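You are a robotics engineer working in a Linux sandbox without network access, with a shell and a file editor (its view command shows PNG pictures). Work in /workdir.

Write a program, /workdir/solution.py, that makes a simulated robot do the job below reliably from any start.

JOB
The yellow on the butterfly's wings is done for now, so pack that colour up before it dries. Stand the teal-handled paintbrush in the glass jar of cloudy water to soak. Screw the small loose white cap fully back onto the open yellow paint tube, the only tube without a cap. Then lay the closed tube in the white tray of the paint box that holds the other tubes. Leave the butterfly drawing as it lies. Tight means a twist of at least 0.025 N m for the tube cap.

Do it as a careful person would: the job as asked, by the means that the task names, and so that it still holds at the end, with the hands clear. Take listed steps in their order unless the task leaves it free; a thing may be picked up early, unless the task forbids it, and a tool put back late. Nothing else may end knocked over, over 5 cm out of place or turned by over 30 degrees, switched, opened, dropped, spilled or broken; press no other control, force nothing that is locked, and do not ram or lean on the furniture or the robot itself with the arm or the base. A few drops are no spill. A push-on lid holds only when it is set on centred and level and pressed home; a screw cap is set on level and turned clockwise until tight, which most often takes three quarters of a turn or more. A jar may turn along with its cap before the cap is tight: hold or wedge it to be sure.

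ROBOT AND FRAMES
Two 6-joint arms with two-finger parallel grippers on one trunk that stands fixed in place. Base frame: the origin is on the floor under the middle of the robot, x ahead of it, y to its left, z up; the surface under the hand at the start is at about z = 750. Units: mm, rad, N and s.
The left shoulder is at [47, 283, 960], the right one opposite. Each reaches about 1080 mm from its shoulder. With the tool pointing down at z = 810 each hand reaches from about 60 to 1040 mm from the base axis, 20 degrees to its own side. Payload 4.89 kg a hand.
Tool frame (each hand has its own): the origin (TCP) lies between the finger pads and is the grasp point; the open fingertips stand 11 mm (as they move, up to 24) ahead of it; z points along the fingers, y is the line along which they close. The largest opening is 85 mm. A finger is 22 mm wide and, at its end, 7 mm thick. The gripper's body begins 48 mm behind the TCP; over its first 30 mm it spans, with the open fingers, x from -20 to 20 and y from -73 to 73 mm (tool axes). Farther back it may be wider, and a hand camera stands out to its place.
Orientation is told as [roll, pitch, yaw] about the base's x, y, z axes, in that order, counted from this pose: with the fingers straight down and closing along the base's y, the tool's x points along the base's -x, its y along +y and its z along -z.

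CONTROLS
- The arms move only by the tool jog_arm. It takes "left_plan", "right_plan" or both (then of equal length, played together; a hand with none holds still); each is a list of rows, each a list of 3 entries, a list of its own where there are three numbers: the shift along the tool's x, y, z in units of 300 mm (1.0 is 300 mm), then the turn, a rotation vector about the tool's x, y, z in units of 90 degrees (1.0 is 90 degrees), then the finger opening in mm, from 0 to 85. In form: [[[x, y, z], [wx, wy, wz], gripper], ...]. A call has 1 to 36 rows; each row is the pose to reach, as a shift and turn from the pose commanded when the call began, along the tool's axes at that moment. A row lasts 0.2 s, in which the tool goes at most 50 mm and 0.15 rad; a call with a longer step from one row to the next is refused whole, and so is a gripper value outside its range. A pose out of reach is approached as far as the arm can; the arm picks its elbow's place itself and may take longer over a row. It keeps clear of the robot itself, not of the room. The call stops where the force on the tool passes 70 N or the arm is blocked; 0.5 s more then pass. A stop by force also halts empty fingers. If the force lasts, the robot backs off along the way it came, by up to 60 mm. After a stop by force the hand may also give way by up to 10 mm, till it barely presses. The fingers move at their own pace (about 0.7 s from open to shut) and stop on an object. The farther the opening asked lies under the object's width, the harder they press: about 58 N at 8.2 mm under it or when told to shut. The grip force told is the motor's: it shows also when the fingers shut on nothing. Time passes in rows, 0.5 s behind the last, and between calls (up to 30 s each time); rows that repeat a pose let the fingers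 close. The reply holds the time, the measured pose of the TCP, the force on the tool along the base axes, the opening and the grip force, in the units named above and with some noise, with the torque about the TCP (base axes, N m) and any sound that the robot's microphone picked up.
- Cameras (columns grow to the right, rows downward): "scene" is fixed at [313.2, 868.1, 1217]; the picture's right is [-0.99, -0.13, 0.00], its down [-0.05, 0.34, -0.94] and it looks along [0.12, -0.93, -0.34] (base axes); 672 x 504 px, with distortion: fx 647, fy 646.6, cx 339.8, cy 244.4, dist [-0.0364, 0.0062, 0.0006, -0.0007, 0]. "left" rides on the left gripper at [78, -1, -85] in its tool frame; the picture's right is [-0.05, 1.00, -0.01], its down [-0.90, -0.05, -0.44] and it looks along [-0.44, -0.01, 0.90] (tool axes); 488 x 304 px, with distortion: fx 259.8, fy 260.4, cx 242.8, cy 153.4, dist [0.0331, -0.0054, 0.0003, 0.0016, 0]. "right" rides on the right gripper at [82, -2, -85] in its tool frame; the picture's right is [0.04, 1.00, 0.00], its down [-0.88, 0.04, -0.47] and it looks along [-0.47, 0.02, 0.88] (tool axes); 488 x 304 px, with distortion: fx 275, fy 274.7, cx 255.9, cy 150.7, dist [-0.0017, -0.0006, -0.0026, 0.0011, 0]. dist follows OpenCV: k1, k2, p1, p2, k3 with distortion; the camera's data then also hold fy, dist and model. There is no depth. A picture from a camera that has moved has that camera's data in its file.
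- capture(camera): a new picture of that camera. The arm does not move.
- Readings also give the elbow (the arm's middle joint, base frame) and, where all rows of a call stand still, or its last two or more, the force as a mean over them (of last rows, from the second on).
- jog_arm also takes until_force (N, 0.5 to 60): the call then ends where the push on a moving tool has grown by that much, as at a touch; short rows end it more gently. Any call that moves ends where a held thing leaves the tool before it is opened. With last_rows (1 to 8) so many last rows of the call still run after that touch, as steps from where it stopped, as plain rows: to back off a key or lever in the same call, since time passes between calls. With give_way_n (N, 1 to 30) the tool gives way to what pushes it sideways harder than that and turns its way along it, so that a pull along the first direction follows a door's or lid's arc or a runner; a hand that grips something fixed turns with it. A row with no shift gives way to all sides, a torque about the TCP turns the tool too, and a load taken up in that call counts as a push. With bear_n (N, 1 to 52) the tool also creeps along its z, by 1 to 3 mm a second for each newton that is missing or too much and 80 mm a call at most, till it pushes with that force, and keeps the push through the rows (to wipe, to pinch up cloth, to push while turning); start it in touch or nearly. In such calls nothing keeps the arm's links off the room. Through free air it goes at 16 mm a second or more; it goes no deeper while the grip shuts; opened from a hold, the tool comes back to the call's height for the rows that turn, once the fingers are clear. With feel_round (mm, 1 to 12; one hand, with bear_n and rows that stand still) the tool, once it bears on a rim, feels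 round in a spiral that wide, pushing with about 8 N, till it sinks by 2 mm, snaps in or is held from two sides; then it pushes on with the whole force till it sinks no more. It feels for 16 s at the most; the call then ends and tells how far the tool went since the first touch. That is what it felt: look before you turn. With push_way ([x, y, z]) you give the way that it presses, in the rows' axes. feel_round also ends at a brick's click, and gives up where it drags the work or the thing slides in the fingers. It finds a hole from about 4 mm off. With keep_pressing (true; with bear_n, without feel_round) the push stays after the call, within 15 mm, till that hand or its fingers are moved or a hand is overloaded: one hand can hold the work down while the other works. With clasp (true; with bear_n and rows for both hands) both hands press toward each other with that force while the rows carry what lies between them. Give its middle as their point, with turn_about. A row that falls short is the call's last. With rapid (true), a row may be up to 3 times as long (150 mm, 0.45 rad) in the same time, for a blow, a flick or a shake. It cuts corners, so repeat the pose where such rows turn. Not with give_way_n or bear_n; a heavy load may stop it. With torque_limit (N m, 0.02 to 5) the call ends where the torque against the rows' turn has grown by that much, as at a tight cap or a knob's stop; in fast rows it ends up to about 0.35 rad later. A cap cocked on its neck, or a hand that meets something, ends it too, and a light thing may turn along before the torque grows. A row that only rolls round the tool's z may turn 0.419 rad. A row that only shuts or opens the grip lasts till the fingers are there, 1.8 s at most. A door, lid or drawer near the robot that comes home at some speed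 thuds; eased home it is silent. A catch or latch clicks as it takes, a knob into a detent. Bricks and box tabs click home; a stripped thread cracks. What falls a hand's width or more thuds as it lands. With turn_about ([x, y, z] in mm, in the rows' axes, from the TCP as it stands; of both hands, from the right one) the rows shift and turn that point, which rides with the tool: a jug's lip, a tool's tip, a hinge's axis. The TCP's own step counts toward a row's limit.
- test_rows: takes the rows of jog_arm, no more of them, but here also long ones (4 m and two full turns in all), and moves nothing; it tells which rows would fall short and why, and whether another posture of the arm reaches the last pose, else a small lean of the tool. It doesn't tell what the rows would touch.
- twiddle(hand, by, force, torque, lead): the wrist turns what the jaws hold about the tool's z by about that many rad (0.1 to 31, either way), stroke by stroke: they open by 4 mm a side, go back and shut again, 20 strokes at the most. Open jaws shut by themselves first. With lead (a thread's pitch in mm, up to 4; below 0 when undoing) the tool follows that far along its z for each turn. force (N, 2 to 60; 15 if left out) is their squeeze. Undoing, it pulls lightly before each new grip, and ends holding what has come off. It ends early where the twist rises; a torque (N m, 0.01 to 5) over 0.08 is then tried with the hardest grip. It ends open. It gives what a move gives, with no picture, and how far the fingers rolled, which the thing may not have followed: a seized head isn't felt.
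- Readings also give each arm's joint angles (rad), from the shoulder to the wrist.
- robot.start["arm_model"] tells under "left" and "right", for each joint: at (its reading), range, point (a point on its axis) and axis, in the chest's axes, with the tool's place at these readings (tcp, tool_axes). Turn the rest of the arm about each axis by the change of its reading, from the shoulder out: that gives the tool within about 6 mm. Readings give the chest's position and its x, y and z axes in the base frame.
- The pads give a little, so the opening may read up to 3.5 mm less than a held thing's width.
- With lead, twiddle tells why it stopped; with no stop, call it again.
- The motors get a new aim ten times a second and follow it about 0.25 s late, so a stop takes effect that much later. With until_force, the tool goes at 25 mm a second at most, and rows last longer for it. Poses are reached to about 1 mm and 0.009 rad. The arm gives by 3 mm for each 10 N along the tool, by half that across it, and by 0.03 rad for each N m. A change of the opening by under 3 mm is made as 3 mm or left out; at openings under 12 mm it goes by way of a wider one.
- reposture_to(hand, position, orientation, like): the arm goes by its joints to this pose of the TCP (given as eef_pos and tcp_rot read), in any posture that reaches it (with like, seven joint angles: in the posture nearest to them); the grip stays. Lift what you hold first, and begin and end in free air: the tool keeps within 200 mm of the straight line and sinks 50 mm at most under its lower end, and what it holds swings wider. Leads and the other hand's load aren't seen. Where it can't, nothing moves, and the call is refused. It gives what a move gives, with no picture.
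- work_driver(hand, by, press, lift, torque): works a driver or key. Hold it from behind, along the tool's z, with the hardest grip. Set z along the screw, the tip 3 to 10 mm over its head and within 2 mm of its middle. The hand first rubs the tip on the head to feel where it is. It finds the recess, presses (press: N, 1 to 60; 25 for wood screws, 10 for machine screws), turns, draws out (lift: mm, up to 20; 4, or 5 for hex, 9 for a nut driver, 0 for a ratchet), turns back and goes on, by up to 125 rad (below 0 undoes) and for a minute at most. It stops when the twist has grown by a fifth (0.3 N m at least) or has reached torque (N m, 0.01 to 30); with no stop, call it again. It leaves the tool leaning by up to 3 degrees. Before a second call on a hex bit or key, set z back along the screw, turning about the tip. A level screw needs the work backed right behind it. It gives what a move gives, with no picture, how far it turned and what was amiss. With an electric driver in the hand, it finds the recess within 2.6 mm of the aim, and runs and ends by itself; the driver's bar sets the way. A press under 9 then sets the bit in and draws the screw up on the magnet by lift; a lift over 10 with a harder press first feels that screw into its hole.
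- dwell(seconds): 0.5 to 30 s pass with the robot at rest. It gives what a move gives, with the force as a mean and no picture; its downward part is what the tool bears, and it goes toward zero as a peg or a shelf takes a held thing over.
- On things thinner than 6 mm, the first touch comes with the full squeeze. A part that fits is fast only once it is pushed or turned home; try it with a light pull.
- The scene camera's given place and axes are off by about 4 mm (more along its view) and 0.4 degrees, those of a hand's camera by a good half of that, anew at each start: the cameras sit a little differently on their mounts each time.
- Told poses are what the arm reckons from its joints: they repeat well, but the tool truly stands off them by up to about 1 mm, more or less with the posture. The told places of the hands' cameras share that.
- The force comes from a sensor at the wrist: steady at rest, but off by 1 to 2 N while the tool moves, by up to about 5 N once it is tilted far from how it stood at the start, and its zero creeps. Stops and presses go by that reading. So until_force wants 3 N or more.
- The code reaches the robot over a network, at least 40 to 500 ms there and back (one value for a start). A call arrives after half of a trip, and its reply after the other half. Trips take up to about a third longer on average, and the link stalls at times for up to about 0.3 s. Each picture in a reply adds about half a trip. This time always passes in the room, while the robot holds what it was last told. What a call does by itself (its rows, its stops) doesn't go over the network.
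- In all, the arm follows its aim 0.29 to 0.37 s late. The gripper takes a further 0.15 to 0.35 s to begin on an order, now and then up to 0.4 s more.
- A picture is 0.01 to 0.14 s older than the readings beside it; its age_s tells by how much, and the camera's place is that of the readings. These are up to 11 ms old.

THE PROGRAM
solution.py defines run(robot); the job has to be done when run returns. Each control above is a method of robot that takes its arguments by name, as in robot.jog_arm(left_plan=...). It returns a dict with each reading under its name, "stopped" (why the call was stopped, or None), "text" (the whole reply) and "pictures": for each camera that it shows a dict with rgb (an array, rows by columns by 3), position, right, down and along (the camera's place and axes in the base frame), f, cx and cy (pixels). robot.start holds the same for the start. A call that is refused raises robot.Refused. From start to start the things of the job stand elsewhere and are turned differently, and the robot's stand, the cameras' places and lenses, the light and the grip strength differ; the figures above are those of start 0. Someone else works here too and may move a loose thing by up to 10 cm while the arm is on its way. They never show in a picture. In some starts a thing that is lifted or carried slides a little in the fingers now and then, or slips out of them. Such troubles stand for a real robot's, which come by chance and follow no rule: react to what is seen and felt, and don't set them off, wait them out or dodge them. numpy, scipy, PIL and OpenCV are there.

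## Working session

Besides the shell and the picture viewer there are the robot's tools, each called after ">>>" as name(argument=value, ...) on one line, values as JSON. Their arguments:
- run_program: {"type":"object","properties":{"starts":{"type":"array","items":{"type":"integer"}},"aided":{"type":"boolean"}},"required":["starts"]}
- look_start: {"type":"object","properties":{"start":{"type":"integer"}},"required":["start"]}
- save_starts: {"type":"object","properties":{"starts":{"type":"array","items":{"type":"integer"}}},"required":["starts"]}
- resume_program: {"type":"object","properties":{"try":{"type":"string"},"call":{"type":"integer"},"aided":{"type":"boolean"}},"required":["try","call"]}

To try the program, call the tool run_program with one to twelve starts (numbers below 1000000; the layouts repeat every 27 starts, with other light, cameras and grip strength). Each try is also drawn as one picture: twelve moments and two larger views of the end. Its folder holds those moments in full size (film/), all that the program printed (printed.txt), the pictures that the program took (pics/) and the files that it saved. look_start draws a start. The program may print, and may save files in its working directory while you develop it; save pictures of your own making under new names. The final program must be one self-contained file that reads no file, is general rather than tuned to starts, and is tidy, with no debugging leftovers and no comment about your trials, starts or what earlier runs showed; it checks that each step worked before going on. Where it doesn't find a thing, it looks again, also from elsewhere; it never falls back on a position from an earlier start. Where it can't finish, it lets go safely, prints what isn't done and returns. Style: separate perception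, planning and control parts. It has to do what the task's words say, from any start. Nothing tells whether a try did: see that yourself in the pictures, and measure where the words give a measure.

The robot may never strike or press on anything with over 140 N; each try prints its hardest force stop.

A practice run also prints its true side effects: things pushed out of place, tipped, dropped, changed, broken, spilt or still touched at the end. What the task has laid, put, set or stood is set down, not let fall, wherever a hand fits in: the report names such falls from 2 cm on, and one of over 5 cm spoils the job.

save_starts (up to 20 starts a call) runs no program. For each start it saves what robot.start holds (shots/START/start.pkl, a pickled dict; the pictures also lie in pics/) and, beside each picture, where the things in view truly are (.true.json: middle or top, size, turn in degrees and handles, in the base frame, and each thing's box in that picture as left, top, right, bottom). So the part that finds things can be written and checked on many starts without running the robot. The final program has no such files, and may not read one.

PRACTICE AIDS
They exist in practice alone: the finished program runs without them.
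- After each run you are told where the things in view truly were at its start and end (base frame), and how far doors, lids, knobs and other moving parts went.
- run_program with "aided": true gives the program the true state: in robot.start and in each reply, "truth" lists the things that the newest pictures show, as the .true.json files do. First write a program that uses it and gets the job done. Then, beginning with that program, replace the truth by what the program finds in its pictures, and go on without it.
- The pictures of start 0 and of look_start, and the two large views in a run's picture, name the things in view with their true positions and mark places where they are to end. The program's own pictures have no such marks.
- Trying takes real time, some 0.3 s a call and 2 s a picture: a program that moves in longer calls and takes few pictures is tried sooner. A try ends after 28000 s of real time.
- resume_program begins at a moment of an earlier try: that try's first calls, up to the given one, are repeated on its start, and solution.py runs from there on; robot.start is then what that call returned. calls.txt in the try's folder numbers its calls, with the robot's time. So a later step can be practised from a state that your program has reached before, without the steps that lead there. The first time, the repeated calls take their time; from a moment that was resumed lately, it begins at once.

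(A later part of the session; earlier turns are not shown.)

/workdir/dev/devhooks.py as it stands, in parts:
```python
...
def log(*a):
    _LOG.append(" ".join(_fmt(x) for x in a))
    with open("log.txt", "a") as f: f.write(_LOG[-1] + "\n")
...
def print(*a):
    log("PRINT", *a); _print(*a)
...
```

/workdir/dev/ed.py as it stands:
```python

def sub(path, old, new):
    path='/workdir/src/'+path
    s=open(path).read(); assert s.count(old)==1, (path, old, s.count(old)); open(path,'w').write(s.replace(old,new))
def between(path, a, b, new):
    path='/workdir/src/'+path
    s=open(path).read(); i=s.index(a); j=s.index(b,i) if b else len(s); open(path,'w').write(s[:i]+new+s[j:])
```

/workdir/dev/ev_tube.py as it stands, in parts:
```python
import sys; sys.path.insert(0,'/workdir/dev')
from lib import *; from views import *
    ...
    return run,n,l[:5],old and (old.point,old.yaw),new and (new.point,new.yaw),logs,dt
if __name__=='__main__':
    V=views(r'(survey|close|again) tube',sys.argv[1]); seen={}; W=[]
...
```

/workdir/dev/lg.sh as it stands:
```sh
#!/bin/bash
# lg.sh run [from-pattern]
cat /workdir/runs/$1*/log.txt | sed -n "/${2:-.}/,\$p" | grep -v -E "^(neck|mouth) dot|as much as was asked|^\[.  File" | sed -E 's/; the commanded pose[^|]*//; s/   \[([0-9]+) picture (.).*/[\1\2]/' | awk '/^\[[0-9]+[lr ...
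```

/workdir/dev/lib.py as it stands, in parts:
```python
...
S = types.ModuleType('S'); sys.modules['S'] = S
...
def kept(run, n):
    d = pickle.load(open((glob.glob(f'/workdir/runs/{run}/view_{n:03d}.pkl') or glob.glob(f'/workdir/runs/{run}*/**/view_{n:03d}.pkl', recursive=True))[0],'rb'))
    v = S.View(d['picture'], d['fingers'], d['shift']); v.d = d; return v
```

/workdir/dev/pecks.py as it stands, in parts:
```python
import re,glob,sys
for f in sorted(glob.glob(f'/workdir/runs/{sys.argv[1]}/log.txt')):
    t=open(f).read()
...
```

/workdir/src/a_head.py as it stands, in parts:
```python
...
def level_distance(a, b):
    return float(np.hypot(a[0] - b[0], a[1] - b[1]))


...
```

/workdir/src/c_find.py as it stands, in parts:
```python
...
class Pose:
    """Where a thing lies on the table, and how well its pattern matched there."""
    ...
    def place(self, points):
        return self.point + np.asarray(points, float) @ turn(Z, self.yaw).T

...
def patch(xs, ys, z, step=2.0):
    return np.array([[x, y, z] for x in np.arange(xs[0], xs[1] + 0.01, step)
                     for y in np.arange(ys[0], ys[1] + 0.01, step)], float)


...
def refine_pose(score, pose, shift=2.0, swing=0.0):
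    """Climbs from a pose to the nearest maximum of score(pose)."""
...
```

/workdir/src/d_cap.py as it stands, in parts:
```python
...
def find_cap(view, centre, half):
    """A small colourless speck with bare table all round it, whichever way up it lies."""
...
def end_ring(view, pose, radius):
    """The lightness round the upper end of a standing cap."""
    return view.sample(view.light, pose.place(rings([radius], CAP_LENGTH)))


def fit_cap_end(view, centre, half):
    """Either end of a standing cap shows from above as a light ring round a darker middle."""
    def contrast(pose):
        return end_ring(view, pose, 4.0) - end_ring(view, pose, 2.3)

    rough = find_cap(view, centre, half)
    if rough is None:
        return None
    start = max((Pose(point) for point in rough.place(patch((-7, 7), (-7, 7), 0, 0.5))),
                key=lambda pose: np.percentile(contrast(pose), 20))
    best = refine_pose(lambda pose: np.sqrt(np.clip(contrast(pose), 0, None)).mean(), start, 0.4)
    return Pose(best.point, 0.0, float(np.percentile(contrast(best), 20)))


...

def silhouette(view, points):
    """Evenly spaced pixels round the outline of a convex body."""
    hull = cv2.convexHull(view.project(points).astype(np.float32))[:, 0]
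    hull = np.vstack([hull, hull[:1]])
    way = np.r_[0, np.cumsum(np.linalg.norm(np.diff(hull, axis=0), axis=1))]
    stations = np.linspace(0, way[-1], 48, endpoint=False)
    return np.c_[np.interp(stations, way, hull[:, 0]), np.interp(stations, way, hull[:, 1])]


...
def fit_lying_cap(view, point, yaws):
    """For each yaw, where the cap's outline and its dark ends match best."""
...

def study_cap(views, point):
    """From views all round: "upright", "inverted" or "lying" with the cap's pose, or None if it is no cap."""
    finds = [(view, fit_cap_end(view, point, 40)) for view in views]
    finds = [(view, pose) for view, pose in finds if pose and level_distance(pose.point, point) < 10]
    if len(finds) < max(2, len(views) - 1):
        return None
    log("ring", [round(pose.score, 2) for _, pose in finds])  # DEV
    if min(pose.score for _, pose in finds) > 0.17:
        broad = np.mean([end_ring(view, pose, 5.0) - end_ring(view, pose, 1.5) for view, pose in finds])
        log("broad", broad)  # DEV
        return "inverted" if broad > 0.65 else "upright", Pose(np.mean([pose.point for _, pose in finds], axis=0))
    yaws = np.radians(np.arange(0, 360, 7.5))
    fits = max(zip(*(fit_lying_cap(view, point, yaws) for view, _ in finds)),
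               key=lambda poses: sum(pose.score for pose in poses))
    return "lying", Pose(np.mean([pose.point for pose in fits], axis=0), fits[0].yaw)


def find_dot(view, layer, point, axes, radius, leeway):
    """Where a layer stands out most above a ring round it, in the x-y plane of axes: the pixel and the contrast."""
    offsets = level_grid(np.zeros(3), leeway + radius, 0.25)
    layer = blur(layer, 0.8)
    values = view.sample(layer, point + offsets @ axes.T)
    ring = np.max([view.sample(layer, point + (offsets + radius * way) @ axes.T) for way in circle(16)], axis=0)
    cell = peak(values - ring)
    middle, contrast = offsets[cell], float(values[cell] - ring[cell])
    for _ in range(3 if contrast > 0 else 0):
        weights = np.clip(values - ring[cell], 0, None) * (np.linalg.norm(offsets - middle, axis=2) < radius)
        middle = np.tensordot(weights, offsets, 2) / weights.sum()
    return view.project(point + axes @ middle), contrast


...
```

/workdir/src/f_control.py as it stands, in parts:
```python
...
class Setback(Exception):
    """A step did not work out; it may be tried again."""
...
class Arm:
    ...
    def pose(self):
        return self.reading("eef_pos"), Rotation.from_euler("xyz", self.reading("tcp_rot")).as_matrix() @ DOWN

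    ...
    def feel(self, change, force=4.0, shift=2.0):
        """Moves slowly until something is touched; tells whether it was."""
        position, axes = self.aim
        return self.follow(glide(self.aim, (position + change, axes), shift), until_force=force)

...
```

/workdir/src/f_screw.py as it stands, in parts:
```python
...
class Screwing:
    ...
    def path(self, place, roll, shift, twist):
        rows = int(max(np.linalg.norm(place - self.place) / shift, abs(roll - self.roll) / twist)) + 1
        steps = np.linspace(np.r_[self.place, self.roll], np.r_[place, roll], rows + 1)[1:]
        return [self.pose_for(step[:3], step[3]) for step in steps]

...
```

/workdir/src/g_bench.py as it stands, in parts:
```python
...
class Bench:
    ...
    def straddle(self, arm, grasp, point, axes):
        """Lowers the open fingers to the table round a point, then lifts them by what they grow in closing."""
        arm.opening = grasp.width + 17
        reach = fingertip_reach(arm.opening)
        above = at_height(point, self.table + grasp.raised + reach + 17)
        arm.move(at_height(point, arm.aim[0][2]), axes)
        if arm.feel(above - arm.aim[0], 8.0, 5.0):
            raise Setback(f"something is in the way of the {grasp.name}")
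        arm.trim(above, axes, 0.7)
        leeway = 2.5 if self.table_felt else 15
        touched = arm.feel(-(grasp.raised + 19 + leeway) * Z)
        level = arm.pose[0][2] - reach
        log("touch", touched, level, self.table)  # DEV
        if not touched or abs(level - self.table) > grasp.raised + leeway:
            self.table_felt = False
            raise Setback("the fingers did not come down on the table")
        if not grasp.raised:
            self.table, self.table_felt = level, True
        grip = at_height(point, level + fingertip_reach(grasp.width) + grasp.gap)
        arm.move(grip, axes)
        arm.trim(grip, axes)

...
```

```bash
cd /workdir && dev/lg.sh 029_start9 "INJECT" | grep -E "survey cap|close cap|^ring|cap None|cap lying" | head -24 | sed -E 's/, 74[0-9.]+\] 0.0d//' | tr '\n' ';'; echo; dev/lg.sh 029_start13 "INJECT" | grep -E "survey cap|close cap|ring|cap None|cap lying|cap inv|cap upr|PRINT|shifted|grip cap|handed|INJECT" | head -60 | sed -E 's/, 75[0-9.]+\] 0.0d//; s/(\[[0-9]+r\]){3}//' | cut -c1-70| tr '\n' ';'
```

```text
[121r]survey cap <[461.4, -108.7 s=2.94>;[123r]close cap <[458.5, -107.2 s=2.91>;[125r][127r][129r][131r]cap None;survey cap None;[133r]survey cap <[462.1, -110.6 s=2.87>;[135r]close cap <[458.7, -107.3 s=2.91>;[137r][139r][141r][143r]cap None;survey cap <[630.5, -360.3 s=2.70>;[145r]close cap <[658.8, -363.4 s=2.53>;cap lying <[658.5, -362.1, 741.8] 172.5d s=0.00>;[173r]survey cap <[461.4, -109.1 s=2.95>;[175r]close cap <[458.3, -107.2 s=2.91>;[177r][179r][181r][183r]cap None;survey cap None;[185r]survey cap <[461.7, -110.6 s=2.87>;[187r]close cap <[458.3, -107.3 s=2.92>;[189r][191r][193r][195r]cap None;survey cap <[630.4, -360.5 s=2.70>;[197r]close cap <[659.0, -363.8 s=2.56>;cap lying <[659.4, -362.2, 741.8]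 345.0d s=0.00>;[235r]survey cap <[463.1, -108.0 s=2.96>;[237r]close cap <[459.0, -106.8 s=2.95>;[239r][241r][243r][245r]cap None;survey cap None;
INJECT drop cap hold_up [453.7, -129.1, 876.1];PRINT Setback: the cap is not in the fingers.;[123r]survey cap <[681.0, 32.0 s=2.70>;[125r]close cap None;survey cap <[719.1, 24.7 s=2.53>;[127r]close cap <[801.4, 9.8 s=2.53>;[135r]cap None;survey cap None;[137r]survey cap <[486.4, -320.6 s=2.90>;[139r]close cap <[484.1, -320.9 s=2.90>;[147r]cap None;survey cap None;[149r]survey cap <[488.7, -319.4 s=2.87>;[151r]close cap <[483.9, -320.9 s=2.91>;[159r]cap None;survey cap <[801.5, 9.0 s=2.74>;[161r]close cap None;survey cap <[680.2, 32.4 s=2.73>;[163r]close cap None;[165r]survey cap None;[167r]survey cap <[803.4, 10.8 s=2.71>;[169r]close cap None;survey cap <[681.4, 34.6 s=2.66>;[171r]close cap None;survey cap None;[173r]survey cap <[486.9, -320.3 s=2.92>;[175r]close cap <[483.7, -320.6 s=2.91>;[183r]cap None;survey cap <[502.2, -90.3 s=2.52>;[185r]close cap None;survey cap None;shifted tube 16 <[471.7, -88.0, 754.3] 356.1d s=1.19> <[539.2, 28.9, 7;PRINT Setback: the cap is nowhere to be seen.;[233r]survey cap <[680.6, 32.6 s=2.67>;[235r]close cap None;survey cap <[724.1, 23.6 s=2.53>;[237r]close cap <[802.5, 10.4 s=2.54>;[245r]ring [0.04, 0.03, 0.16, 0.02];cap lying <[805.0, 9.8, 755.6] 82.5d s=0.00>;grip cap 6.00 6.90 0.00 [0.3, -0.1, 0.4];PRINT Setback: the cap is not in the fingers.;[272r]survey cap <[678.8, 33.2 s=2.69>;[274r]close cap None;survey cap <[572.0, 26.4 s=2.51>;[276r]close cap None;survey cap <[697.9, 30.4 s=2.65>;[278r]close cap None;[280r]survey cap <[486.7, -320.3 s=2.89>;[282r]close cap <[484.3, -321.0 s=2.91>;[290r]ring [0.04, 0.18, 0.18];cap lying <[486.3, -321.9, 755.5] 307.5d s=0.00>;grip cap 6.00 10.60 23.70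 [-0.1, 0.2, 3.3];[311r][312l]handed 9.20 26.50 [-0.2, 2.8, 0.8];[323r]survey cap <[449.8, -91.3 s=2.97>;[325r]close cap <[447.1, -91.2 s=2.92>;[333r]ring [0.23, 0.46, 0.39, 0.43];cap upright <[449.0, -91.8 s=0.00>;grip cap 6.00 9.90 25.50 [-0.1, 0.3, -0.3];INJECT drop cap hold_up [450.2, -79.0, 918.6];PRINT Setback: the cap is not in the fingers.;
```

```bash
cd /workdir && cat > /tmp/e.py <<'E'
import sys; sys.path.insert(0,'/workdir/dev')
from ed import *
between('d_cap.py','def fit_cap_end(','def silhouette(','''def fit_cap_end(view, rough):
    """Either end of a standing cap shows from above as a light ring round a darker middle."""
    def contrast(pose):
        return end_ring(view, pose, 4.0) - end_ring(view, pose, 2.3)

    start = max((Pose(point) for point in rough.place(patch((-7, 7), (-7, 7), 0, 0.5))),
                key=lambda pose: np.percentile(contrast(pose), 20))
    best = refine_pose(lambda pose: np.sqrt(np.clip(contrast(pose), 0, None)).mean(), start, 0.4)
    return Pose(best.point, 0.0, float(np.percentile(contrast(best), 20)))


def find_standing_cap(view, centre, half):
    rough = find_cap(view, centre, half)
    end = rough and fit_cap_end(view, rough)
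    return end if end and end.score > 0.13 else None


''')
between('d_cap.py','def study_cap(','def find_dot(','''def study_cap(views, point):
    """From views all round: "upright", "inverted" or "lying" with the cap's pose, or None if it is no cap."""
    specks = [(view, find_cap(view, point, 40)) for view in views]
    specks = [(view, speck) for view, speck in specks if speck and level_distance(speck.point, point) < 10]
    log("specks", [round(speck.score, 2) for _, speck in specks])  # DEV
    if len(specks) < max(2, len(views) - 1):
        return None
    ends = [(view, fit_cap_end(view, speck)) for view, speck in specks]
    log("ring", [round(end.score, 2) for _, end in ends])  # DEV
    if min(end.score for _, end in ends) > 0.17:
        broad = np.mean([end_ring(view, end, 5.0) - end_ring(view, end, 1.5) for view, end in ends])
        log("broad", broad)  # DEV
        return "inverted" if broad > 0.65 else "upright", Pose(np.mean([end.point for _, end in ends], axis=0))
    point, yaws = np.mean([speck.point for _, speck in specks], axis=0), np.radians(np.arange(0, 360, 7.5))
    fits = max(zip(*(fit_lying_cap(view, point, yaws) for view, _ in specks)),
               key=lambda poses: sum(pose.score for pose in poses))
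    log("lying fit", [round(pose.score, 2) for pose in fits])  # DEV
    return "lying", Pose(np.mean([pose.point for pose in fits], axis=0), fits[0].yaw)


''')
between('g_bench.py','        leeway = 2.5 if','        if not grasp.raised:','''        touched = arm.feel(-(grasp.raised + 34) * Z)
        level = arm.pose[0][2] - reach
        log("touch", touched, level, self.table)  # DEV
        if not touched or level > self.table + grasp.raised + (2.5 if self.table_felt else 15):
            raise Setback("the fingers did not come down on the table")
''')
E
python3 /tmp/e.py; cat > dev/ev_cap.py <<'E'
import sys; sys.path.insert(0,'/workdir/dev')
from lib import *; import re
from multiprocessing import Pool
cv2.setNumThreads(1)
def job(a):
    run,ns,p,s=a; logs=[]; S.log=lambda *x: logs.append(np.round(np.array(x[1],float),2).tolist())
    r=S.study_cap([kept(run,n) for n in ns],p)
    return f"{run[:3]}_{run[9:]} {ns[0]} {p[:2].round().astype(int)} {s} {r and r[0]} {r and round(np.degrees(r[1].yaw))} "+str(logs).replace(' ','').replace('0.','.')
J=[];seen=set()
for f in sorted(glob.glob(f'/workdir/runs/{sys.argv[1]}/log.txt')):
    run=f.split('/')[-2]; txt=re.sub(r'.*stops so far.*\n','',open(f).read())
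    for k,m in enumerate(re.finditer(r'close cap <(\[.*?\]).*s=(.*)>\n((?:   \[\d+ picture right\]\n){3,4})',txt)):
        p=np.array(eval(m[1])); key=(run,*(p[:2]//12))
        if key in seen or (k==0 and len(sys.argv)<3): continue
        seen.add(key); J.append((run,[int(n) for n in re.findall(r'\d+',m[3])],p,m[2]))
if __name__=='__main__':
    with Pool(2) as P: print('\n'.join(P.map(job,J)))
E
OMP_NUM_THREADS=1 python3 dev/ev_cap.py '02[789]*'
```

```text
027_1 292 [ 455 -206] 2.88 lying 255 [[2.82,2.78,2.87,2.86],[.08,.02,.12,.12],[.71,.91,.66,.75]]
027_1 302 [644 182] 2.52 None None [[]]
027_1 359 [ 484 -177] 2.90 lying 82 [[2.87,2.85,2.82,2.79],[.13,.27,.17,.04],[.73,.92,.67,.74]]
027_2 209 [299 -87] 2.92 upright 0 [[2.91,2.86,2.91,2.92],[.37,.62,.42,.41],.39]
027_4 204 [512 -82] 2.90 lying 232 [[2.96,2.8,2.91,2.88],[.07,.1,.22,.11],[.66,1.0,.55,.73]]
027_6 104 [ 464 -126] 2.89 upright 0 [[2.96,2.89,2.89,2.94],[.2,.3,.25,.21],.24]
028_0 178 [ 483 -164] 2.76 upright 0 [[2.73,2.85,2.83,2.74],[.28,.48,.34,.28],.28]
028_2 176 [ 480 -140] 2.95 lying 60 [[2.95,2.84,2.92,2.85],[.05,.23,.14,.09],[.68,1.06,.54,.81]]
028_2 229 [ 480 -140] 2.92 upright 0 [[2.96,2.92,2.91,2.94],[.34,.42,.42,.37],.35]
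028_4 169 [526 -73] 2.86 lying 210 [[2.94,2.81,2.91,2.86],[.07,.06,.16,.1],[.62,.91,.61,.68]]
028_4 179 [526 -72] 2.85 lying 210 [[2.95,2.82,2.9,2.88],[.08,.08,.19,.09],[.63,.89,.59,.69]]
028_6 92 [ 464 -126] 2.93 lying 240 [[2.94,2.83,2.93,2.9],[.08,.17,.21,.06],[.6,.71,.49,.63]]
028_6 397 [481  12] 2.93 lying 128 [[2.95,2.93,2.89,2.94],[.17,.36,.28,.2],[.59,.27,.53,.3]]
029_1 143 [492 -73] 2.88 upright 0 [[2.92,2.86,2.87,2.88],[.3,.56,.48,.27],.29]
029_12 127 [ 504 -116] 2.93 upright 0 [[2.96,2.9,2.91,2.96],[.29,.44,.39,.41],.29]
029_12 268 [405 -25] 2.89 lying 225 [[2.97,2.83,2.91,2.91],[.06,.1,.24,.1],[.63,1.07,.47,.82]]
029_13 129 [801  10] 2.53 lying 345 [[2.58,2.67,2.67,2.65],[.04,.01,.17,-.0],[.67,.46,.56,.5]]
029_13 141 [ 484 -321] 2.90 lying 308 [[2.91,2.79,2.88,2.76],[.05,.18,.18,.09],[.64,.54,.77,.55]]
029_13 327 [447 -91] 2.92 upright 0 [[2.96,2.92,2.91,2.93],[.23,.46,.39,.44],.32]
029_13 411 [ 495 -348] 2.94 upright 0 [[2.93,2.81,2.91,2.87],[.24,.46,.26,.32],.29]
029_3 130 [644  54] 2.71 lying 210 [[2.69,2.61,2.74,2.67],[.08,.14,.19,.13],[.7,.64,.4,.79]]
029_9 125 [ 458 -107] 2.91 lying 225 [[2.97,2.82,2.93,2.9],[.08,.1,.19,.08],[.66,.98,.4,.71]]
029_9 147 [ 659 -363] 2.53 lying 285 [[2.6,2.69,2.51],[.04,.03,.05],[.37,.24,.35]]
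029_9 263 [ 659 -312] 2.59 lying 330 [[2.63,2.64,2.63,2.59],[.03,.04,.02,.03],[.29,.26,.29,.28]]
029_9 313 [ 457 -108] 2.93 lying 218 [[2.98,2.85,2.96,2.97],[.07,.15,.2,.06],[.72,1.01,.41,.76]]
029_9 345 [612 154] 2.52 None None [[2.52]]
029_9 355 [ 661 -313] 2.65 lying 158 [[2.62,2.66,2.65,2.62],[.04,.05,.01,.04],[.4,.36,.36,.23]]
029_9 391 [789 113] 2.58 lying 180 [[2.61,2.65,2.73,2.61],[.07,.06,.16,.05],[.61,.62,.61,.64]]
029_9 448 [ 660 -312] 2.57 lying 330 [[2.63,2.64,2.63,2.58],[.03,.04,.02,.03],[.25,.27,.3,.28]]
029_9 519 [ 660 -312] 2.58 lying 330 [[2.62,2.64,2.63,2.59],[.03,.04,.02,.04],[.29,.28,.27,.3]]
```

```bash
cd /workdir && wc -l src/*.py && cat src/a_head.py src/b_view.py src/c_find.py
```

```text
   65 src/a_head.py
  131 src/b_view.py
  339 src/c_find.py
  159 src/d_cap.py
  179 src/e_plan.py
  170 src/f_control.py
  186 src/f_screw.py
  197 src/g_bench.py
  293 src/h_job.py
 1719 total
"""Packs up the yellow paint: brush into the water jar, cap onto the tube, tube into its tray.

The left hand moves the brush and turns the cap; the right hand holds the tube and lays it away.
Lengths are in mm, angles in rad, forces in N, all in the base frame unless said otherwise.
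"""
from contextlib import suppress
from copy import copy
from dataclasses import dataclass, replace
from itertools import product

import cv2
import numpy as np
from scipy.optimize import least_squares, minimize
from scipy.spatial.transform import Rotation

# ======================================================================================
# Geometry
# ======================================================================================

X, Y, Z = np.eye(3)
DOWN = np.diag([-1.0, 1.0, -1.0])


def unit(v):
    return np.asarray(v, float) / np.linalg.norm(v)


def turn(axis, angle):
    return Rotation.from_rotvec(unit(axis) * angle).as_matrix()


def rotvec(matrix):
    return Rotation.from_matrix(matrix).as_rotvec()


def heading(angle):
    return np.array([np.cos(angle), np.sin(angle), 0.0])


def azimuth(v):
    return float(np.arctan2(v[1], v[0]))


def wrap(angle):
    return (angle + np.pi) % (2 * np.pi) - np.pi


def at_height(point, z):
    return np.array([point[0], point[1], z], float)


def level_distance(a, b):
    return float(np.hypot(a[0] - b[0], a[1] - b[1]))


def tool_axes(yaw, lean=0.0):
    """Fingers down with the camera behind them as seen along yaw, then leant ahead by lean."""
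    return turn(Z, yaw) @ turn(Y, -lean) @ DOWN


def circle(count):
    angles = np.linspace(0, 2 * np.pi, count, endpoint=False)
    return np.c_[np.cos(angles), np.sin(angles), np.zeros(count)]


# ======================================================================================
# Perception
# ======================================================================================

FINGER_HALF_WIDTH = 11.0


def fingertip_reach(opening):
    """How far the fingertips stand ahead of the TCP."""
    return float(np.interp(opening, [0, 14, 30, 50, 70, 85], [24, 24, 23.1, 20.5, 16, 10.8]))


def box_corners(xs, ys, zs):
    return np.array([[x, y, z] for x in xs for y in ys for z in zs], float)


def finger_boxes(opening):
    """Boxes in the tool frame that enclose both fingers."""
    tip, pad = fingertip_reach(opening), opening / 2
    boxes = []
    for side in (-1, 1):
        boxes.append(box_corners((-13, 14), (side * (pad - 2), side * (pad + 11)), (tip - 40, tip + 3)))
        boxes.append(box_corners((-16, 16), (side * pad, side * (pad + 23)), (tip - 50, tip - 14)))
        boxes.append(box_corners((-22, 22), (side * pad, side * (pad + 50)), (tip - 80, tip - 38)))
    return boxes


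def blur(layer, sigma):
    return cv2.GaussianBlur(layer, (0, 0), sigma)


def ramp(values, low, high):
    return np.clip((values - low) / (high - low), 0, 1).astype(np.float32)


def read_pixels(layer, pixels):
    pixels = np.asarray(pixels, np.float32)
    grid = pixels.reshape(-1, pixels.shape[-2] if pixels.ndim > 1 else 1, 2)
    values = cv2.remap(layer, grid, None, cv2.INTER_LINEAR)
    return values.reshape(pixels.shape[:-1] + layer.shape[2:])


class View:
    """One picture with its camera model, and its colours told relative to the wooden table's."""

    def __init__(self, picture, hidden=(), shift=0.0):
        self.rgb = np.asarray(picture["rgb"], np.float32)
        self.position = np.asarray(picture["position"], float) + shift
        self.axes = np.array([picture["right"], picture["down"], picture["along"]], float)
        self.focal = np.array([picture["f"], picture.get("fy", picture["f"])], float)
        self.middle = np.array([picture["cx"], picture["cy"]], float)
        self.dist = np.asarray(picture.get("dist", np.zeros(5)), float)

        self.clear = np.zeros(self.rgb.shape[:2], np.float32)
        self.clear[1:-1, 1:-1] = 1
        for corners in hidden:
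            self.hide(corners)

        red, green, blue = np.moveaxis(np.log(blur(self.rgb, 0.6) + 12), 2, 0)
        cool, greenish, light = blue - red, green - red, (red + green + blue) / 3
        lit = (self.clear > 0) & (light > np.median(light) - 0.6)
        wood = lit & (np.abs(cool - np.percentile(cool[lit], 25)) < 0.1)
        self.cool = cool - np.median(cool[wood])
        self.greenish = greenish - np.median(greenish[wood])
        self.light = light - np.median(light[wood])
        self.grey = ramp(self.cool, 0.08, 0.22)
        self.yellow = ramp(self.greenish - self.cool, 0.2, 0.5) * ramp(self.greenish, -0.12, -0.02)
        self.teal = ramp(self.greenish, 0.22, 0.42) * ramp(self.cool, 0.25, 0.45)

    def hide(self, corners):
        """Leaves a convex body, and what lies behind it, out of all searches."""
        cv2.fillConvexPoly(self.clear, cv2.convexHull(self.project(corners).round().astype(np.int32)), 0)

    def carried(self, old, new):
        """This view as if its camera had gone along with a thing from one pose to another."""
        view, spin = copy(self), turn(Z, new.yaw - old.yaw)
        view.position, view.axes = new.place(old.local(self.position)), self.axes @ spin.T
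        return view

    def project(self, points, shift=0.0):
        local = (np.asarray(points, float) - self.position - shift) @ self.axes.T
        x, y = np.moveaxis(np.clip(local[..., :2] / np.maximum(local[..., 2:], 1.0), -4, 4), -1, 0)
        k1, k2, p1, p2, k3 = self.dist
        r2 = np.minimum(x * x + y * y, 2.5)
        gain = 1 + r2 * (k1 + r2 * (k2 + r2 * k3))
        bent = np.stack([x * gain + 2 * p1 * x * y + p2 * (r2 + 2 * x * x),
                         y * gain + 2 * p2 * x * y + p1 * (r2 + 2 * y * y)], -1)
        return bent * self.focal + self.middle

    def rays(self, pixels):
        matrix = np.array([[self.focal[0], 0, self.middle[0]], [0, self.focal[1], self.middle[1]], [0, 0, 1]])
        flat = cv2.undistortPoints(np.asarray(pixels, float).reshape(-1, 1, 2), matrix, self.dist)[:, 0]
        return np.c_[flat, np.ones(len(flat))] @ self.axes

    def on_plane(self, pixels, point, normal=Z):
        rays = self.rays(pixels)
        return self.position + rays * ((point - self.position) @ normal / (rays @ normal))[:, None]

    def sample(self, layer, points):
        return read_pixels(layer, self.project(points))

    def pixels_per_mm(self, point):
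        return self.focal[0] / ((point - self.position) @ self.axes[2])


def likeness(view, points, other_view, other_points):
    """The correlation of the colours that two views show at corresponding points."""
    seen = view.sample(view.clear, points) * other_view.sample(other_view.clear, other_points) > 0.99
    if seen.sum() < 100:
        return 0.0
    first, second = view.sample(view.rgb, points[seen]), other_view.sample(other_view.rgb, other_points[seen])
    first, second = first - first.mean(axis=0), second - second.mean(axis=0)
    return float((first * second).sum() / max(np.linalg.norm(first) * np.linalg.norm(second), 1.0))


def novelty(before, after, level):
    """Marks where a view differs from an earlier one that was taken from about the same place."""
    rows, columns = np.indices(after.clear.shape)
    points = after.on_plane(np.c_[columns.ravel(), rows.ravel()], level * Z).reshape(*rows.shape, 3)
    old, new = (np.log(blur(rgb, 0.8) + 12) for rgb in (before.sample(before.rgb, points), after.rgb))
    change = np.abs(new - old - np.median(new - old, axis=(0, 1))).max(axis=2)
    edges = cv2.morphologyEx(old, cv2.MORPH_GRADIENT, np.ones((3, 3), np.uint8)).max(axis=2)
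    return ramp(change - 0.3 * edges, 0.02, 0.07) * (before.sample(before.clear, points) > 0.99)


def level_grid(centre, half, step):
    """Points of a level square; rows run along x, columns along y."""
    offsets = np.arange(-half, half + step / 2, step)
    return centre + offsets[:, None, None] * X + offsets[None, :, None] * Y


@dataclass
class Pose:
    """Where a thing lies on the table, and how well its pattern matched there."""
    point: np.ndarray
    yaw: float = 0.0
    score: float = 0.0

    def place(self, points):
        return self.point + np.asarray(points, float) @ turn(Z, self.yaw).T

    def local(self, points):
        return (points - self.point) @ turn(Z, self.yaw)


def patch(xs, ys, z, step=2.0):
    return np.array([[x, y, z] for x in np.arange(xs[0], xs[1] + 0.01, step)
                     for y in np.arange(ys[0], ys[1] + 0.01, step)], float)


def rings(radii, z, count=24):
    return np.vstack([circle(count) * radius + z * Z for radius in radii])


def pattern_score(view, pattern, pose):
    """A pattern is a list of (layer, points, weight): the weighted sum of the layers' means."""
    total = 0.0
    for layer, points, weight in pattern:
        pixels = view.project(pose.place(points))
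        clear = read_pixels(view.clear, pixels)
        total += weight * (read_pixels(layer, pixels) * clear).sum() / max(clear.sum(), 0.5 * len(points))
    return float(total)


def stamp(points, step):
    cells = np.round(points[:, :2] / step).astype(int)
    reach = np.abs(cells).max()
    kernel = np.zeros((2 * reach + 1, 2 * reach + 1), np.float32)
    np.add.at(kernel, tuple((cells + reach).T), 1 / len(points))
    return kernel


def spread(flat, points, step):
    """The mean of a level map over the points, for every place of their origin."""
    return cv2.filter2D(flat, -1, stamp(points, step), borderType=cv2.BORDER_CONSTANT)


def peak(scores):
    return np.unravel_index(scores.argmax(), scores.shape)


def search_pattern(view, pattern, centre, half, step, yaws=(0.0,)):
    """The best pose of a pattern within a square of the table."""
    grid = level_grid(centre, half, step)
    maps = [view.sample(layer * view.clear, grid + points[:, 2].mean() * Z) for layer, points, _ in pattern]
    best, best_yaw = np.full(grid.shape[:2], -np.inf), np.zeros(grid.shape[:2])
    for yaw in yaws:
        scores = sum(weight * spread(flat, points @ turn(Z, yaw).T, step)
                     for flat, (_, points, weight) in zip(maps, pattern))
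        best_yaw[scores > best] = yaw
        best = np.maximum(best, scores)
    return Pose(grid[peak(best)], best_yaw[peak(best)])


def refine_pose(score, pose, shift=2.0, swing=0.0):
    """Climbs from a pose to the nearest maximum of score(pose)."""
    scales = np.array([shift, shift, swing] if swing else [shift, shift])

    def moved(change):
        change = change * scales
        return Pose(pose.point + [change[0], change[1], 0], pose.yaw + (change[2] if swing else 0))

    simplex = np.vstack([np.zeros(len(scales)), np.eye(len(scales))])
    fit = minimize(lambda change: -score(moved(change)), simplex[0], method="Nelder-Mead",
                   options={"initial_simplex": simplex, "xatol": 0.02, "fatol": 1e-4, "maxfev": 200})
    best = moved(fit.x)
    return Pose(best.point, best.yaw, -fit.fun)


def refine_pattern(view, pattern, pose, shift=2.0, swing=0.0):
    return refine_pose(lambda trial: pattern_score(view, pattern, trial), pose, shift, swing)


def bareness(view, points):
    """The share of the points at which the bare table shows."""
    bare = view.clear * (1 - view.grey) * (1 - view.yellow) * ramp(view.light, -1.0, -0.7)
    return float((view.sample(bare, points) > 0.6).mean())


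# ---- Brush: its pose is the middle of the teal handle, with yaw toward the blunt end ----

BRUSH_RADIUS = 3.5
BRUSH_TEAL_LENGTH = 121
BRUSH_TIP = -102
BRUSH_END = 98


def find_brush(view, centre, half):
    table = centre[2]
    teal = view.teal * view.clear
    blobs = cv2.morphologyEx((teal > 0.3).astype(np.uint8), cv2.MORPH_CLOSE, np.ones((7, 7), np.uint8))
    count, labels, stats, _ = cv2.connectedComponentsWithStats(blobs)
    best = None
    for label in range(1, count):
        if stats[label, cv2.CC_STAT_AREA] < 30:
            continue
        rows, columns = np.nonzero(labels == label)
        points = view.on_plane(np.c_[columns, rows], (table + BRUSH_RADIUS) * Z)
        weights = teal[rows, columns] + 1e-3
        middle = np.average(points, axis=0, weights=weights)
        variances, directions = np.linalg.eigh(np.cov(points[:, :2].T, aweights=weights))
        if variances[0] > 4.0 ** 2 or np.abs(middle - centre).max() > half:
            continue
        along = np.r_[directions[:, 1], 0]
        steps = np.arange(-130.0, 130.0)
        covered = steps[view.sample(teal, middle + steps[:, None] * along) > 0.4]
        if len(covered) < 0.5 * BRUSH_TEAL_LENGTH or abs(np.ptp(covered) / BRUSH_TEAL_LENGTH - 1) > 0.18:
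            continue
        middle = middle + along * (covered[0] + covered[-1]) / 2
        beyond = (np.ptp(covered) / 2 + np.arange(4.0, 26.0))[:, None] * along
        ahead, behind = (view.sample(view.light, middle + side * beyond).mean() for side in (1, -1))
        found = Pose(at_height(middle, table), azimuth(along if ahead < behind else -along), abs(ahead - behind))
        if best is None or found.score > best.score:
            best = found
    return best


# ---- Jar ----

JAR_RADIUS = 37
JAR_HEIGHT = 92
JAR_FLOOR = 6


def dark_lines(view):
    return ramp(cv2.morphologyEx(view.light, cv2.MORPH_BLACKHAT, np.ones((7, 7), np.uint8)), 0.05, 0.25)


def find_jar(view, centre, half):
    """Looks for the dark lines of the glass rim all round a patch of cloudy water."""
    step = 2.0
    grid = level_grid(centre, half, step)
    lines = view.sample(dark_lines(view) * view.clear, grid + (JAR_HEIGHT - 6) * Z)
    lines = cv2.dilate(lines, np.ones((3, 3), np.uint8))
    arcs = np.sort([spread(lines, arc, step) for arc in np.split(circle(72) * 31, 12)], axis=0)
    cloudy = ramp(view.greenish, 0.01, 0.06) * (1 - ramp(view.cool, 0.15, 0.25)) * view.clear
    water = spread(view.sample(cloudy, grid + JAR_HEIGHT / 2 * Z), rings((6, 12, 18, 24), 0), step)
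    busy = spread(lines, rings((4, 9, 14), 0), step)
    scores = arcs[:8].mean(axis=0) * (0.25 + 0.75 * water) * (1 - busy)
    cell = peak(scores)
    return Pose(grid[cell], 0.0, float(scores[cell])) if scores[cell] > 0.22 else None


def jar_stayed(before, after, jar):
    """Whether two pictures of the fixed camera show the same where the jar's water is."""
    across = heading(azimuth(jar - before.position) + np.pi / 2)
    points = jar + patch((-JAR_RADIUS - 12, JAR_RADIUS + 12), (-20, 60), 0) @ [across, Z, X]
    log("jar stayed", likeness(before, points, after, points))  # DEV
    return likeness(before, points, after, points) > 0.8


def find_standing_brush(views, jar):
    """Both ends of a line that stands on the jar's floor, passes its mouth and shows teal in all views."""
    feet, mouths = np.broadcast_arrays(rings((0, 16, 32), JAR_FLOOR, 16)[:, None], rings((8, 16, 22, 28), JAR_HEIGHT, 72))
    ways = (mouths - feet) / np.linalg.norm(mouths - feet, axis=2, keepdims=True)
    points = jar + feet[:, :, None] + ways[:, :, None] * np.arange(95.0, 156.0, 6)[:, None]
    teal = np.min([view.sample(cv2.dilate(view.teal * view.clear, None, iterations=2), points).mean(axis=2)
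                   for view in views], axis=0)
    best = peak(teal)
    log("brush in jar", teal[best], feet[best], mouths[best])  # DEV
    return jar + feet[best] + np.outer([0, BRUSH_END - BRUSH_TIP], ways[best]) if teal[best] > 0.7 else None


# ---- Tube: its pose is its middle, with yaw toward the neck ----

TUBE_TAIL, TUBE_SHOULDER, TUBE_NECK = -35.0, 29.5, 35.0
TUBE_RADIUS = 7.3
TUBE_LABEL = 10.5
# Cross-sections as (place along the axis, half width, half thickness).
TUBE_BODY = [(TUBE_TAIL, 9.8, 1.5), (-14, 9.6, 1.5), (5, 8.0, 5.0), (18, 7.2, 7.0), (28, 7.2, 7.2)]
TUBE_STUB = [(TUBE_SHOULDER, 3.2, 3.2), (TUBE_NECK, 2.8, 2.8)]
TUBE_CAP = [(TUBE_SHOULDER, 5.5, 5.5), (40.5, 4.6, 4.6)]


@dataclass
class TubePose(Pose):
    """Roll is zero when the tail lies flat."""
    roll: float = 0.0
    capped: bool = False


def tube_slope(roll):
    """The rise of the lying tube's axis from tail to shoulder."""
    _, half_width, half_thickness = TUBE_BODY[0]
    return (TUBE_RADIUS - np.hypot(half_width * np.sin(roll), half_thickness * np.cos(roll))) / (TUBE_SHOULDER - TUBE_TAIL)


def tube_axis_point(along, roll):
    return np.array([along, 0.0, TUBE_RADIUS + tube_slope(roll) * (along - TUBE_SHOULDER)])


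def tube_outline(layer, roll, capped, camera):
    """The pattern of the tube's outline as it shows from a point: a band inside it, less a band outside."""
    grid = level_grid(TUBE_RADIUS * Z, 60, 0.4)
    shadows = []
    for along, *halves in TUBE_BODY + (TUBE_CAP if capped else TUBE_STUB):
        ring = tube_axis_point(along, roll) + (circle(16)[:, :2] * halves) @ [Y, Z] @ turn(X, roll).T
        flat = ring + (camera - ring) * (TUBE_RADIUS - ring[:, 2:]) / (camera[2] - ring[:, 2:])
        shadows.append(np.round((flat - grid[0, 0])[:, 1::-1] / 0.4).astype(np.int32))
    mask = np.zeros(grid.shape[:2], np.uint8)
    for pair in zip(shadows, shadows[1:]):
        cv2.fillConvexPoly(mask, cv2.convexHull(np.vstack(pair)), 1)
    bands = [np.abs(0.4 * cv2.distanceTransform(side, cv2.DIST_L2, 5) - 1.3) < 0.75 for side in (mask, 1 - mask)]
    return [(layer, grid[band][::3], sign) for band, sign in zip(bands, (1.0, -1.0))]


def find_tube(view, centre, half):
    def with_label(layer):
        return cv2.morphologyEx(np.maximum(layer, view.yellow), cv2.MORPH_CLOSE, np.ones((3, 3), np.uint8))

    solid = with_label(view.grey) - 0.5
    around = np.vstack([patch((-42, 48), (y, y + 3), 5, 3) for y in (-17, 14)]
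                       + [patch((x, x + 4), (-8, 8), 5) for x in (-46, 48)])
    shape = [(solid, np.vstack([patch((-32, 0), (-1, 1), 6), patch((4, 26), (-4, 4), 7)]), 1.0), (solid, around, -1.0)]
    label = [(view.yellow, patch((-2, 24), (-4, 4), 11), 0.3), (view.yellow, patch((-28, -6), (-4, 4), 5), -0.5)]
    rough = search_pattern(view, shape + label, centre, half, 2.5, np.radians(np.arange(0, 360, 10)))
    rough = refine_pattern(view, shape + label, rough, 2.0, 0.06)
    if rough.score < 0.8:
        return None

    cooler = view.cool - np.median(view.sample(view.cool, rough.place(around)))
    tint = np.percentile(view.sample(cooler, rough.place(patch((-30, 28), (-3, 3), 7))), 85)
    bare, fits = ramp(cooler / max(tint, 0.1), 0.25, 0.65), []
    solid = with_label(bare)
    both_ways = rough, Pose(rough.place(-3 * X), rough.yaw + np.pi)
    for guess, roll, capped in product(both_ways, np.radians([0, 30, -30, 60, -60, 90]), (False, True)):
        outline = tube_outline(solid, roll, capped, guess.local(view.position))
        fits.append((refine_pattern(view, outline + label, guess, 2.0, 0.04), roll))
    best, roll = max(fits, key=lambda fit: fit[0].score - (0.06 if fit[1] else 0))
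    beyond_neck = pattern_score(view, [(bare, patch((TUBE_NECK + 1, TUBE_NECK + 4), (-3, 3), 10, 1), 1.0)], best)
    log("tube fit", rough.score, best.score, round(np.degrees(roll)), view.pixels_per_mm(best.point), beyond_neck)  # DEV
    if best.score < np.interp(view.pixels_per_mm(best.point), [0.7, 1.4], [0.4, 0.6]):
        return None
    return TubePose(best.point, best.yaw, best.score, roll, beyond_neck > 0.5)


# ---- Tray: its pose is the middle of its two rows of tubes, with yaw toward their tails ----

SLOT_PITCH = 17.0
SLOTS = np.array([[x, y, 0.0] for x in (-41.3, 41.3) for y in SLOT_PITCH * np.arange(-4, 5)])
TRAY_TOP = 17.0


def slot_points(points):
    return (SLOTS[:, None] + points[None]).reshape(-1, 3)


def printed(view):
    """Marks what is neither white nor light grey."""
    white = (view.grey > 0.9) & (view.clear > 0) & (view.light > -0.3)
    if white.sum() < 50:
        return np.ones_like(view.grey)
    tint = np.hypot(view.cool - np.median(view.cool[white]), view.greenish - np.median(view.greenish[white]))
    return np.maximum(ramp(tint, 0.15, 0.45), ramp(-view.light, 0.7, 1.1))


def find_tray(view, centre, half):
    colour = printed(view)
    label = -TUBE_LABEL
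    bands = [(colour, slot_points(patch((label - 9, label + 9), (-4.5, 4.5), 14, 3)), 1.0),
             (colour, slot_points(patch((16, 31), (-6, 6), 12, 3)), -0.5),
             (colour, slot_points(patch((-41, -29), (-6, 6), 14, 3)), -0.5),
             (view.grey, np.vstack([patch((-86, -80), (-84, 78), 14, 6), patch((54, 84), (-84, 78), 14, 6)]), 0.5),
             (view.grey, np.vstack([patch((-112, -100), (-84, 78), 14, 6), patch((100, 112), (-84, 78), 14, 6)]), -0.3)]
    flanks = np.vstack([patch((label - 11, label + 15), (y, y), 12.5) for y in (-8.5, 8.5)])
    ends = np.vstack([patch((x - 1, x + 1), (-3, 3), 14) for x in (label - 16, label + 16)])
    labels = [(colour, slot_points(patch((label - 13, label + 13), (-4, 4), 13.5)), 1.0),
              (colour, slot_points(flanks), -0.7),
              (colour, slot_points(ends), -0.3)]
    rough = search_pattern(view, bands, centre, half, 3.0, np.radians(np.arange(0, 360, 6)))
    rough = refine_pattern(view, bands, rough, 3.0, 0.03)
    if rough.score < 0.75:
        return None
    near = max((Pose(rough.place(y * Y), rough.yaw + swing) for y in range(-8, 9, 2) for swing in np.radians(range(-8, 9))),
               key=lambda pose: pattern_score(view, labels, pose))
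    fits = [refine_pattern(view, labels, Pose(near.place(slots * SLOT_PITCH * Y), near.yaw), 1.5, 0.015)
            for slots in (-1, 0, 1)]
    return max(fits, key=lambda pose: pose.score + pattern_score(view, bands + tray_sides(view), pose))


def tray_sides(view):
    inside = np.vstack([patch((-80, 80), (y, y + 4), 15, 4) for y in (-82, 78)])
    outside = np.vstack([patch((-80, 80), (y, y + 4), 15, 4) for y in (-101, 97)])
    return [(view.grey, inside, 0.5), (view.grey, outside, -0.5)]


def find_empty_slot(view, tray):
    """The slot that shows neither a label nor lettering, as the pose of a tube's tail direction."""
    colour, lettering = printed(view), dark_lines(view)
    contents = [(colour, patch((-20, 0), (-4, 4), 13), 1.0), (lettering, patch((-18, 22), (-3, 3), 12, 1), 1.5)]
    slots = [Pose(tray.place(slot), tray.yaw) for slot in SLOTS]
    slots = [slot for slot in slots if view.sample(view.clear, slot.place(contents[1][1])).mean() > 0.9]
    for slot in slots:
        slot.score = pattern_score(view, contents, slot)
    emptiest = min(slots, key=lambda slot: slot.score, default=None)
    return emptiest if emptiest is not None and emptiest.score < 0.35 else None


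def find_tray_again(before, after, tray):
    """Where a later view shows the tray that an earlier one showed at that pose."""
    points = patch((-92, 92), (-92, 92), TRAY_TOP - 4)

    def fit(guess):
        return refine_pose(lambda pose: likeness(before, tray.place(points), after, pose.place(points)), guess, 2.0, 0.02)

    best = fit(tray)
    if best.score < 0.7:
        best = fit(find_tray(after, tray.point, 150) or tray)
    log("tray again", best, best.point - tray.point)  # DEV
    return best if best.score > 0.6 else None


def find_laid_tube(before, after, centre, half):
    """The closed tube on any ground, as what is new in a view. Its pose does not tell cap from tail."""
    new = novelty(before, after, centre[2] + 10)
    around = np.vstack([patch((-44, 44), (y, y + 4), 10) for y in (-19, 15)]
                       + [patch((x, x + 10), (-10, 10), 10) for x in (-52, 42)])
    pattern = [(new, patch((-38, 38), (-8, 8), 10), 1.0), (new, around, -1.0)]
    rough = search_pattern(after, pattern, centre, half, 2.5, np.radians(np.arange(-90, 90, 10)))
    best = refine_pattern(after, pattern, rough, 2.0, 0.06)
    log("laid tube", best)  # DEV
    return best if best.score > 0.35 else None


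def lies_in_slot(tube, slot):
    along, across, _ = np.abs(slot.local(tube.point))
    log("in slot", along, across, np.sin(tube.yaw - slot.yaw))  # DEV
    return along < 10 and across < 7 and abs(np.sin(tube.yaw - slot.yaw)) < 0.17
```

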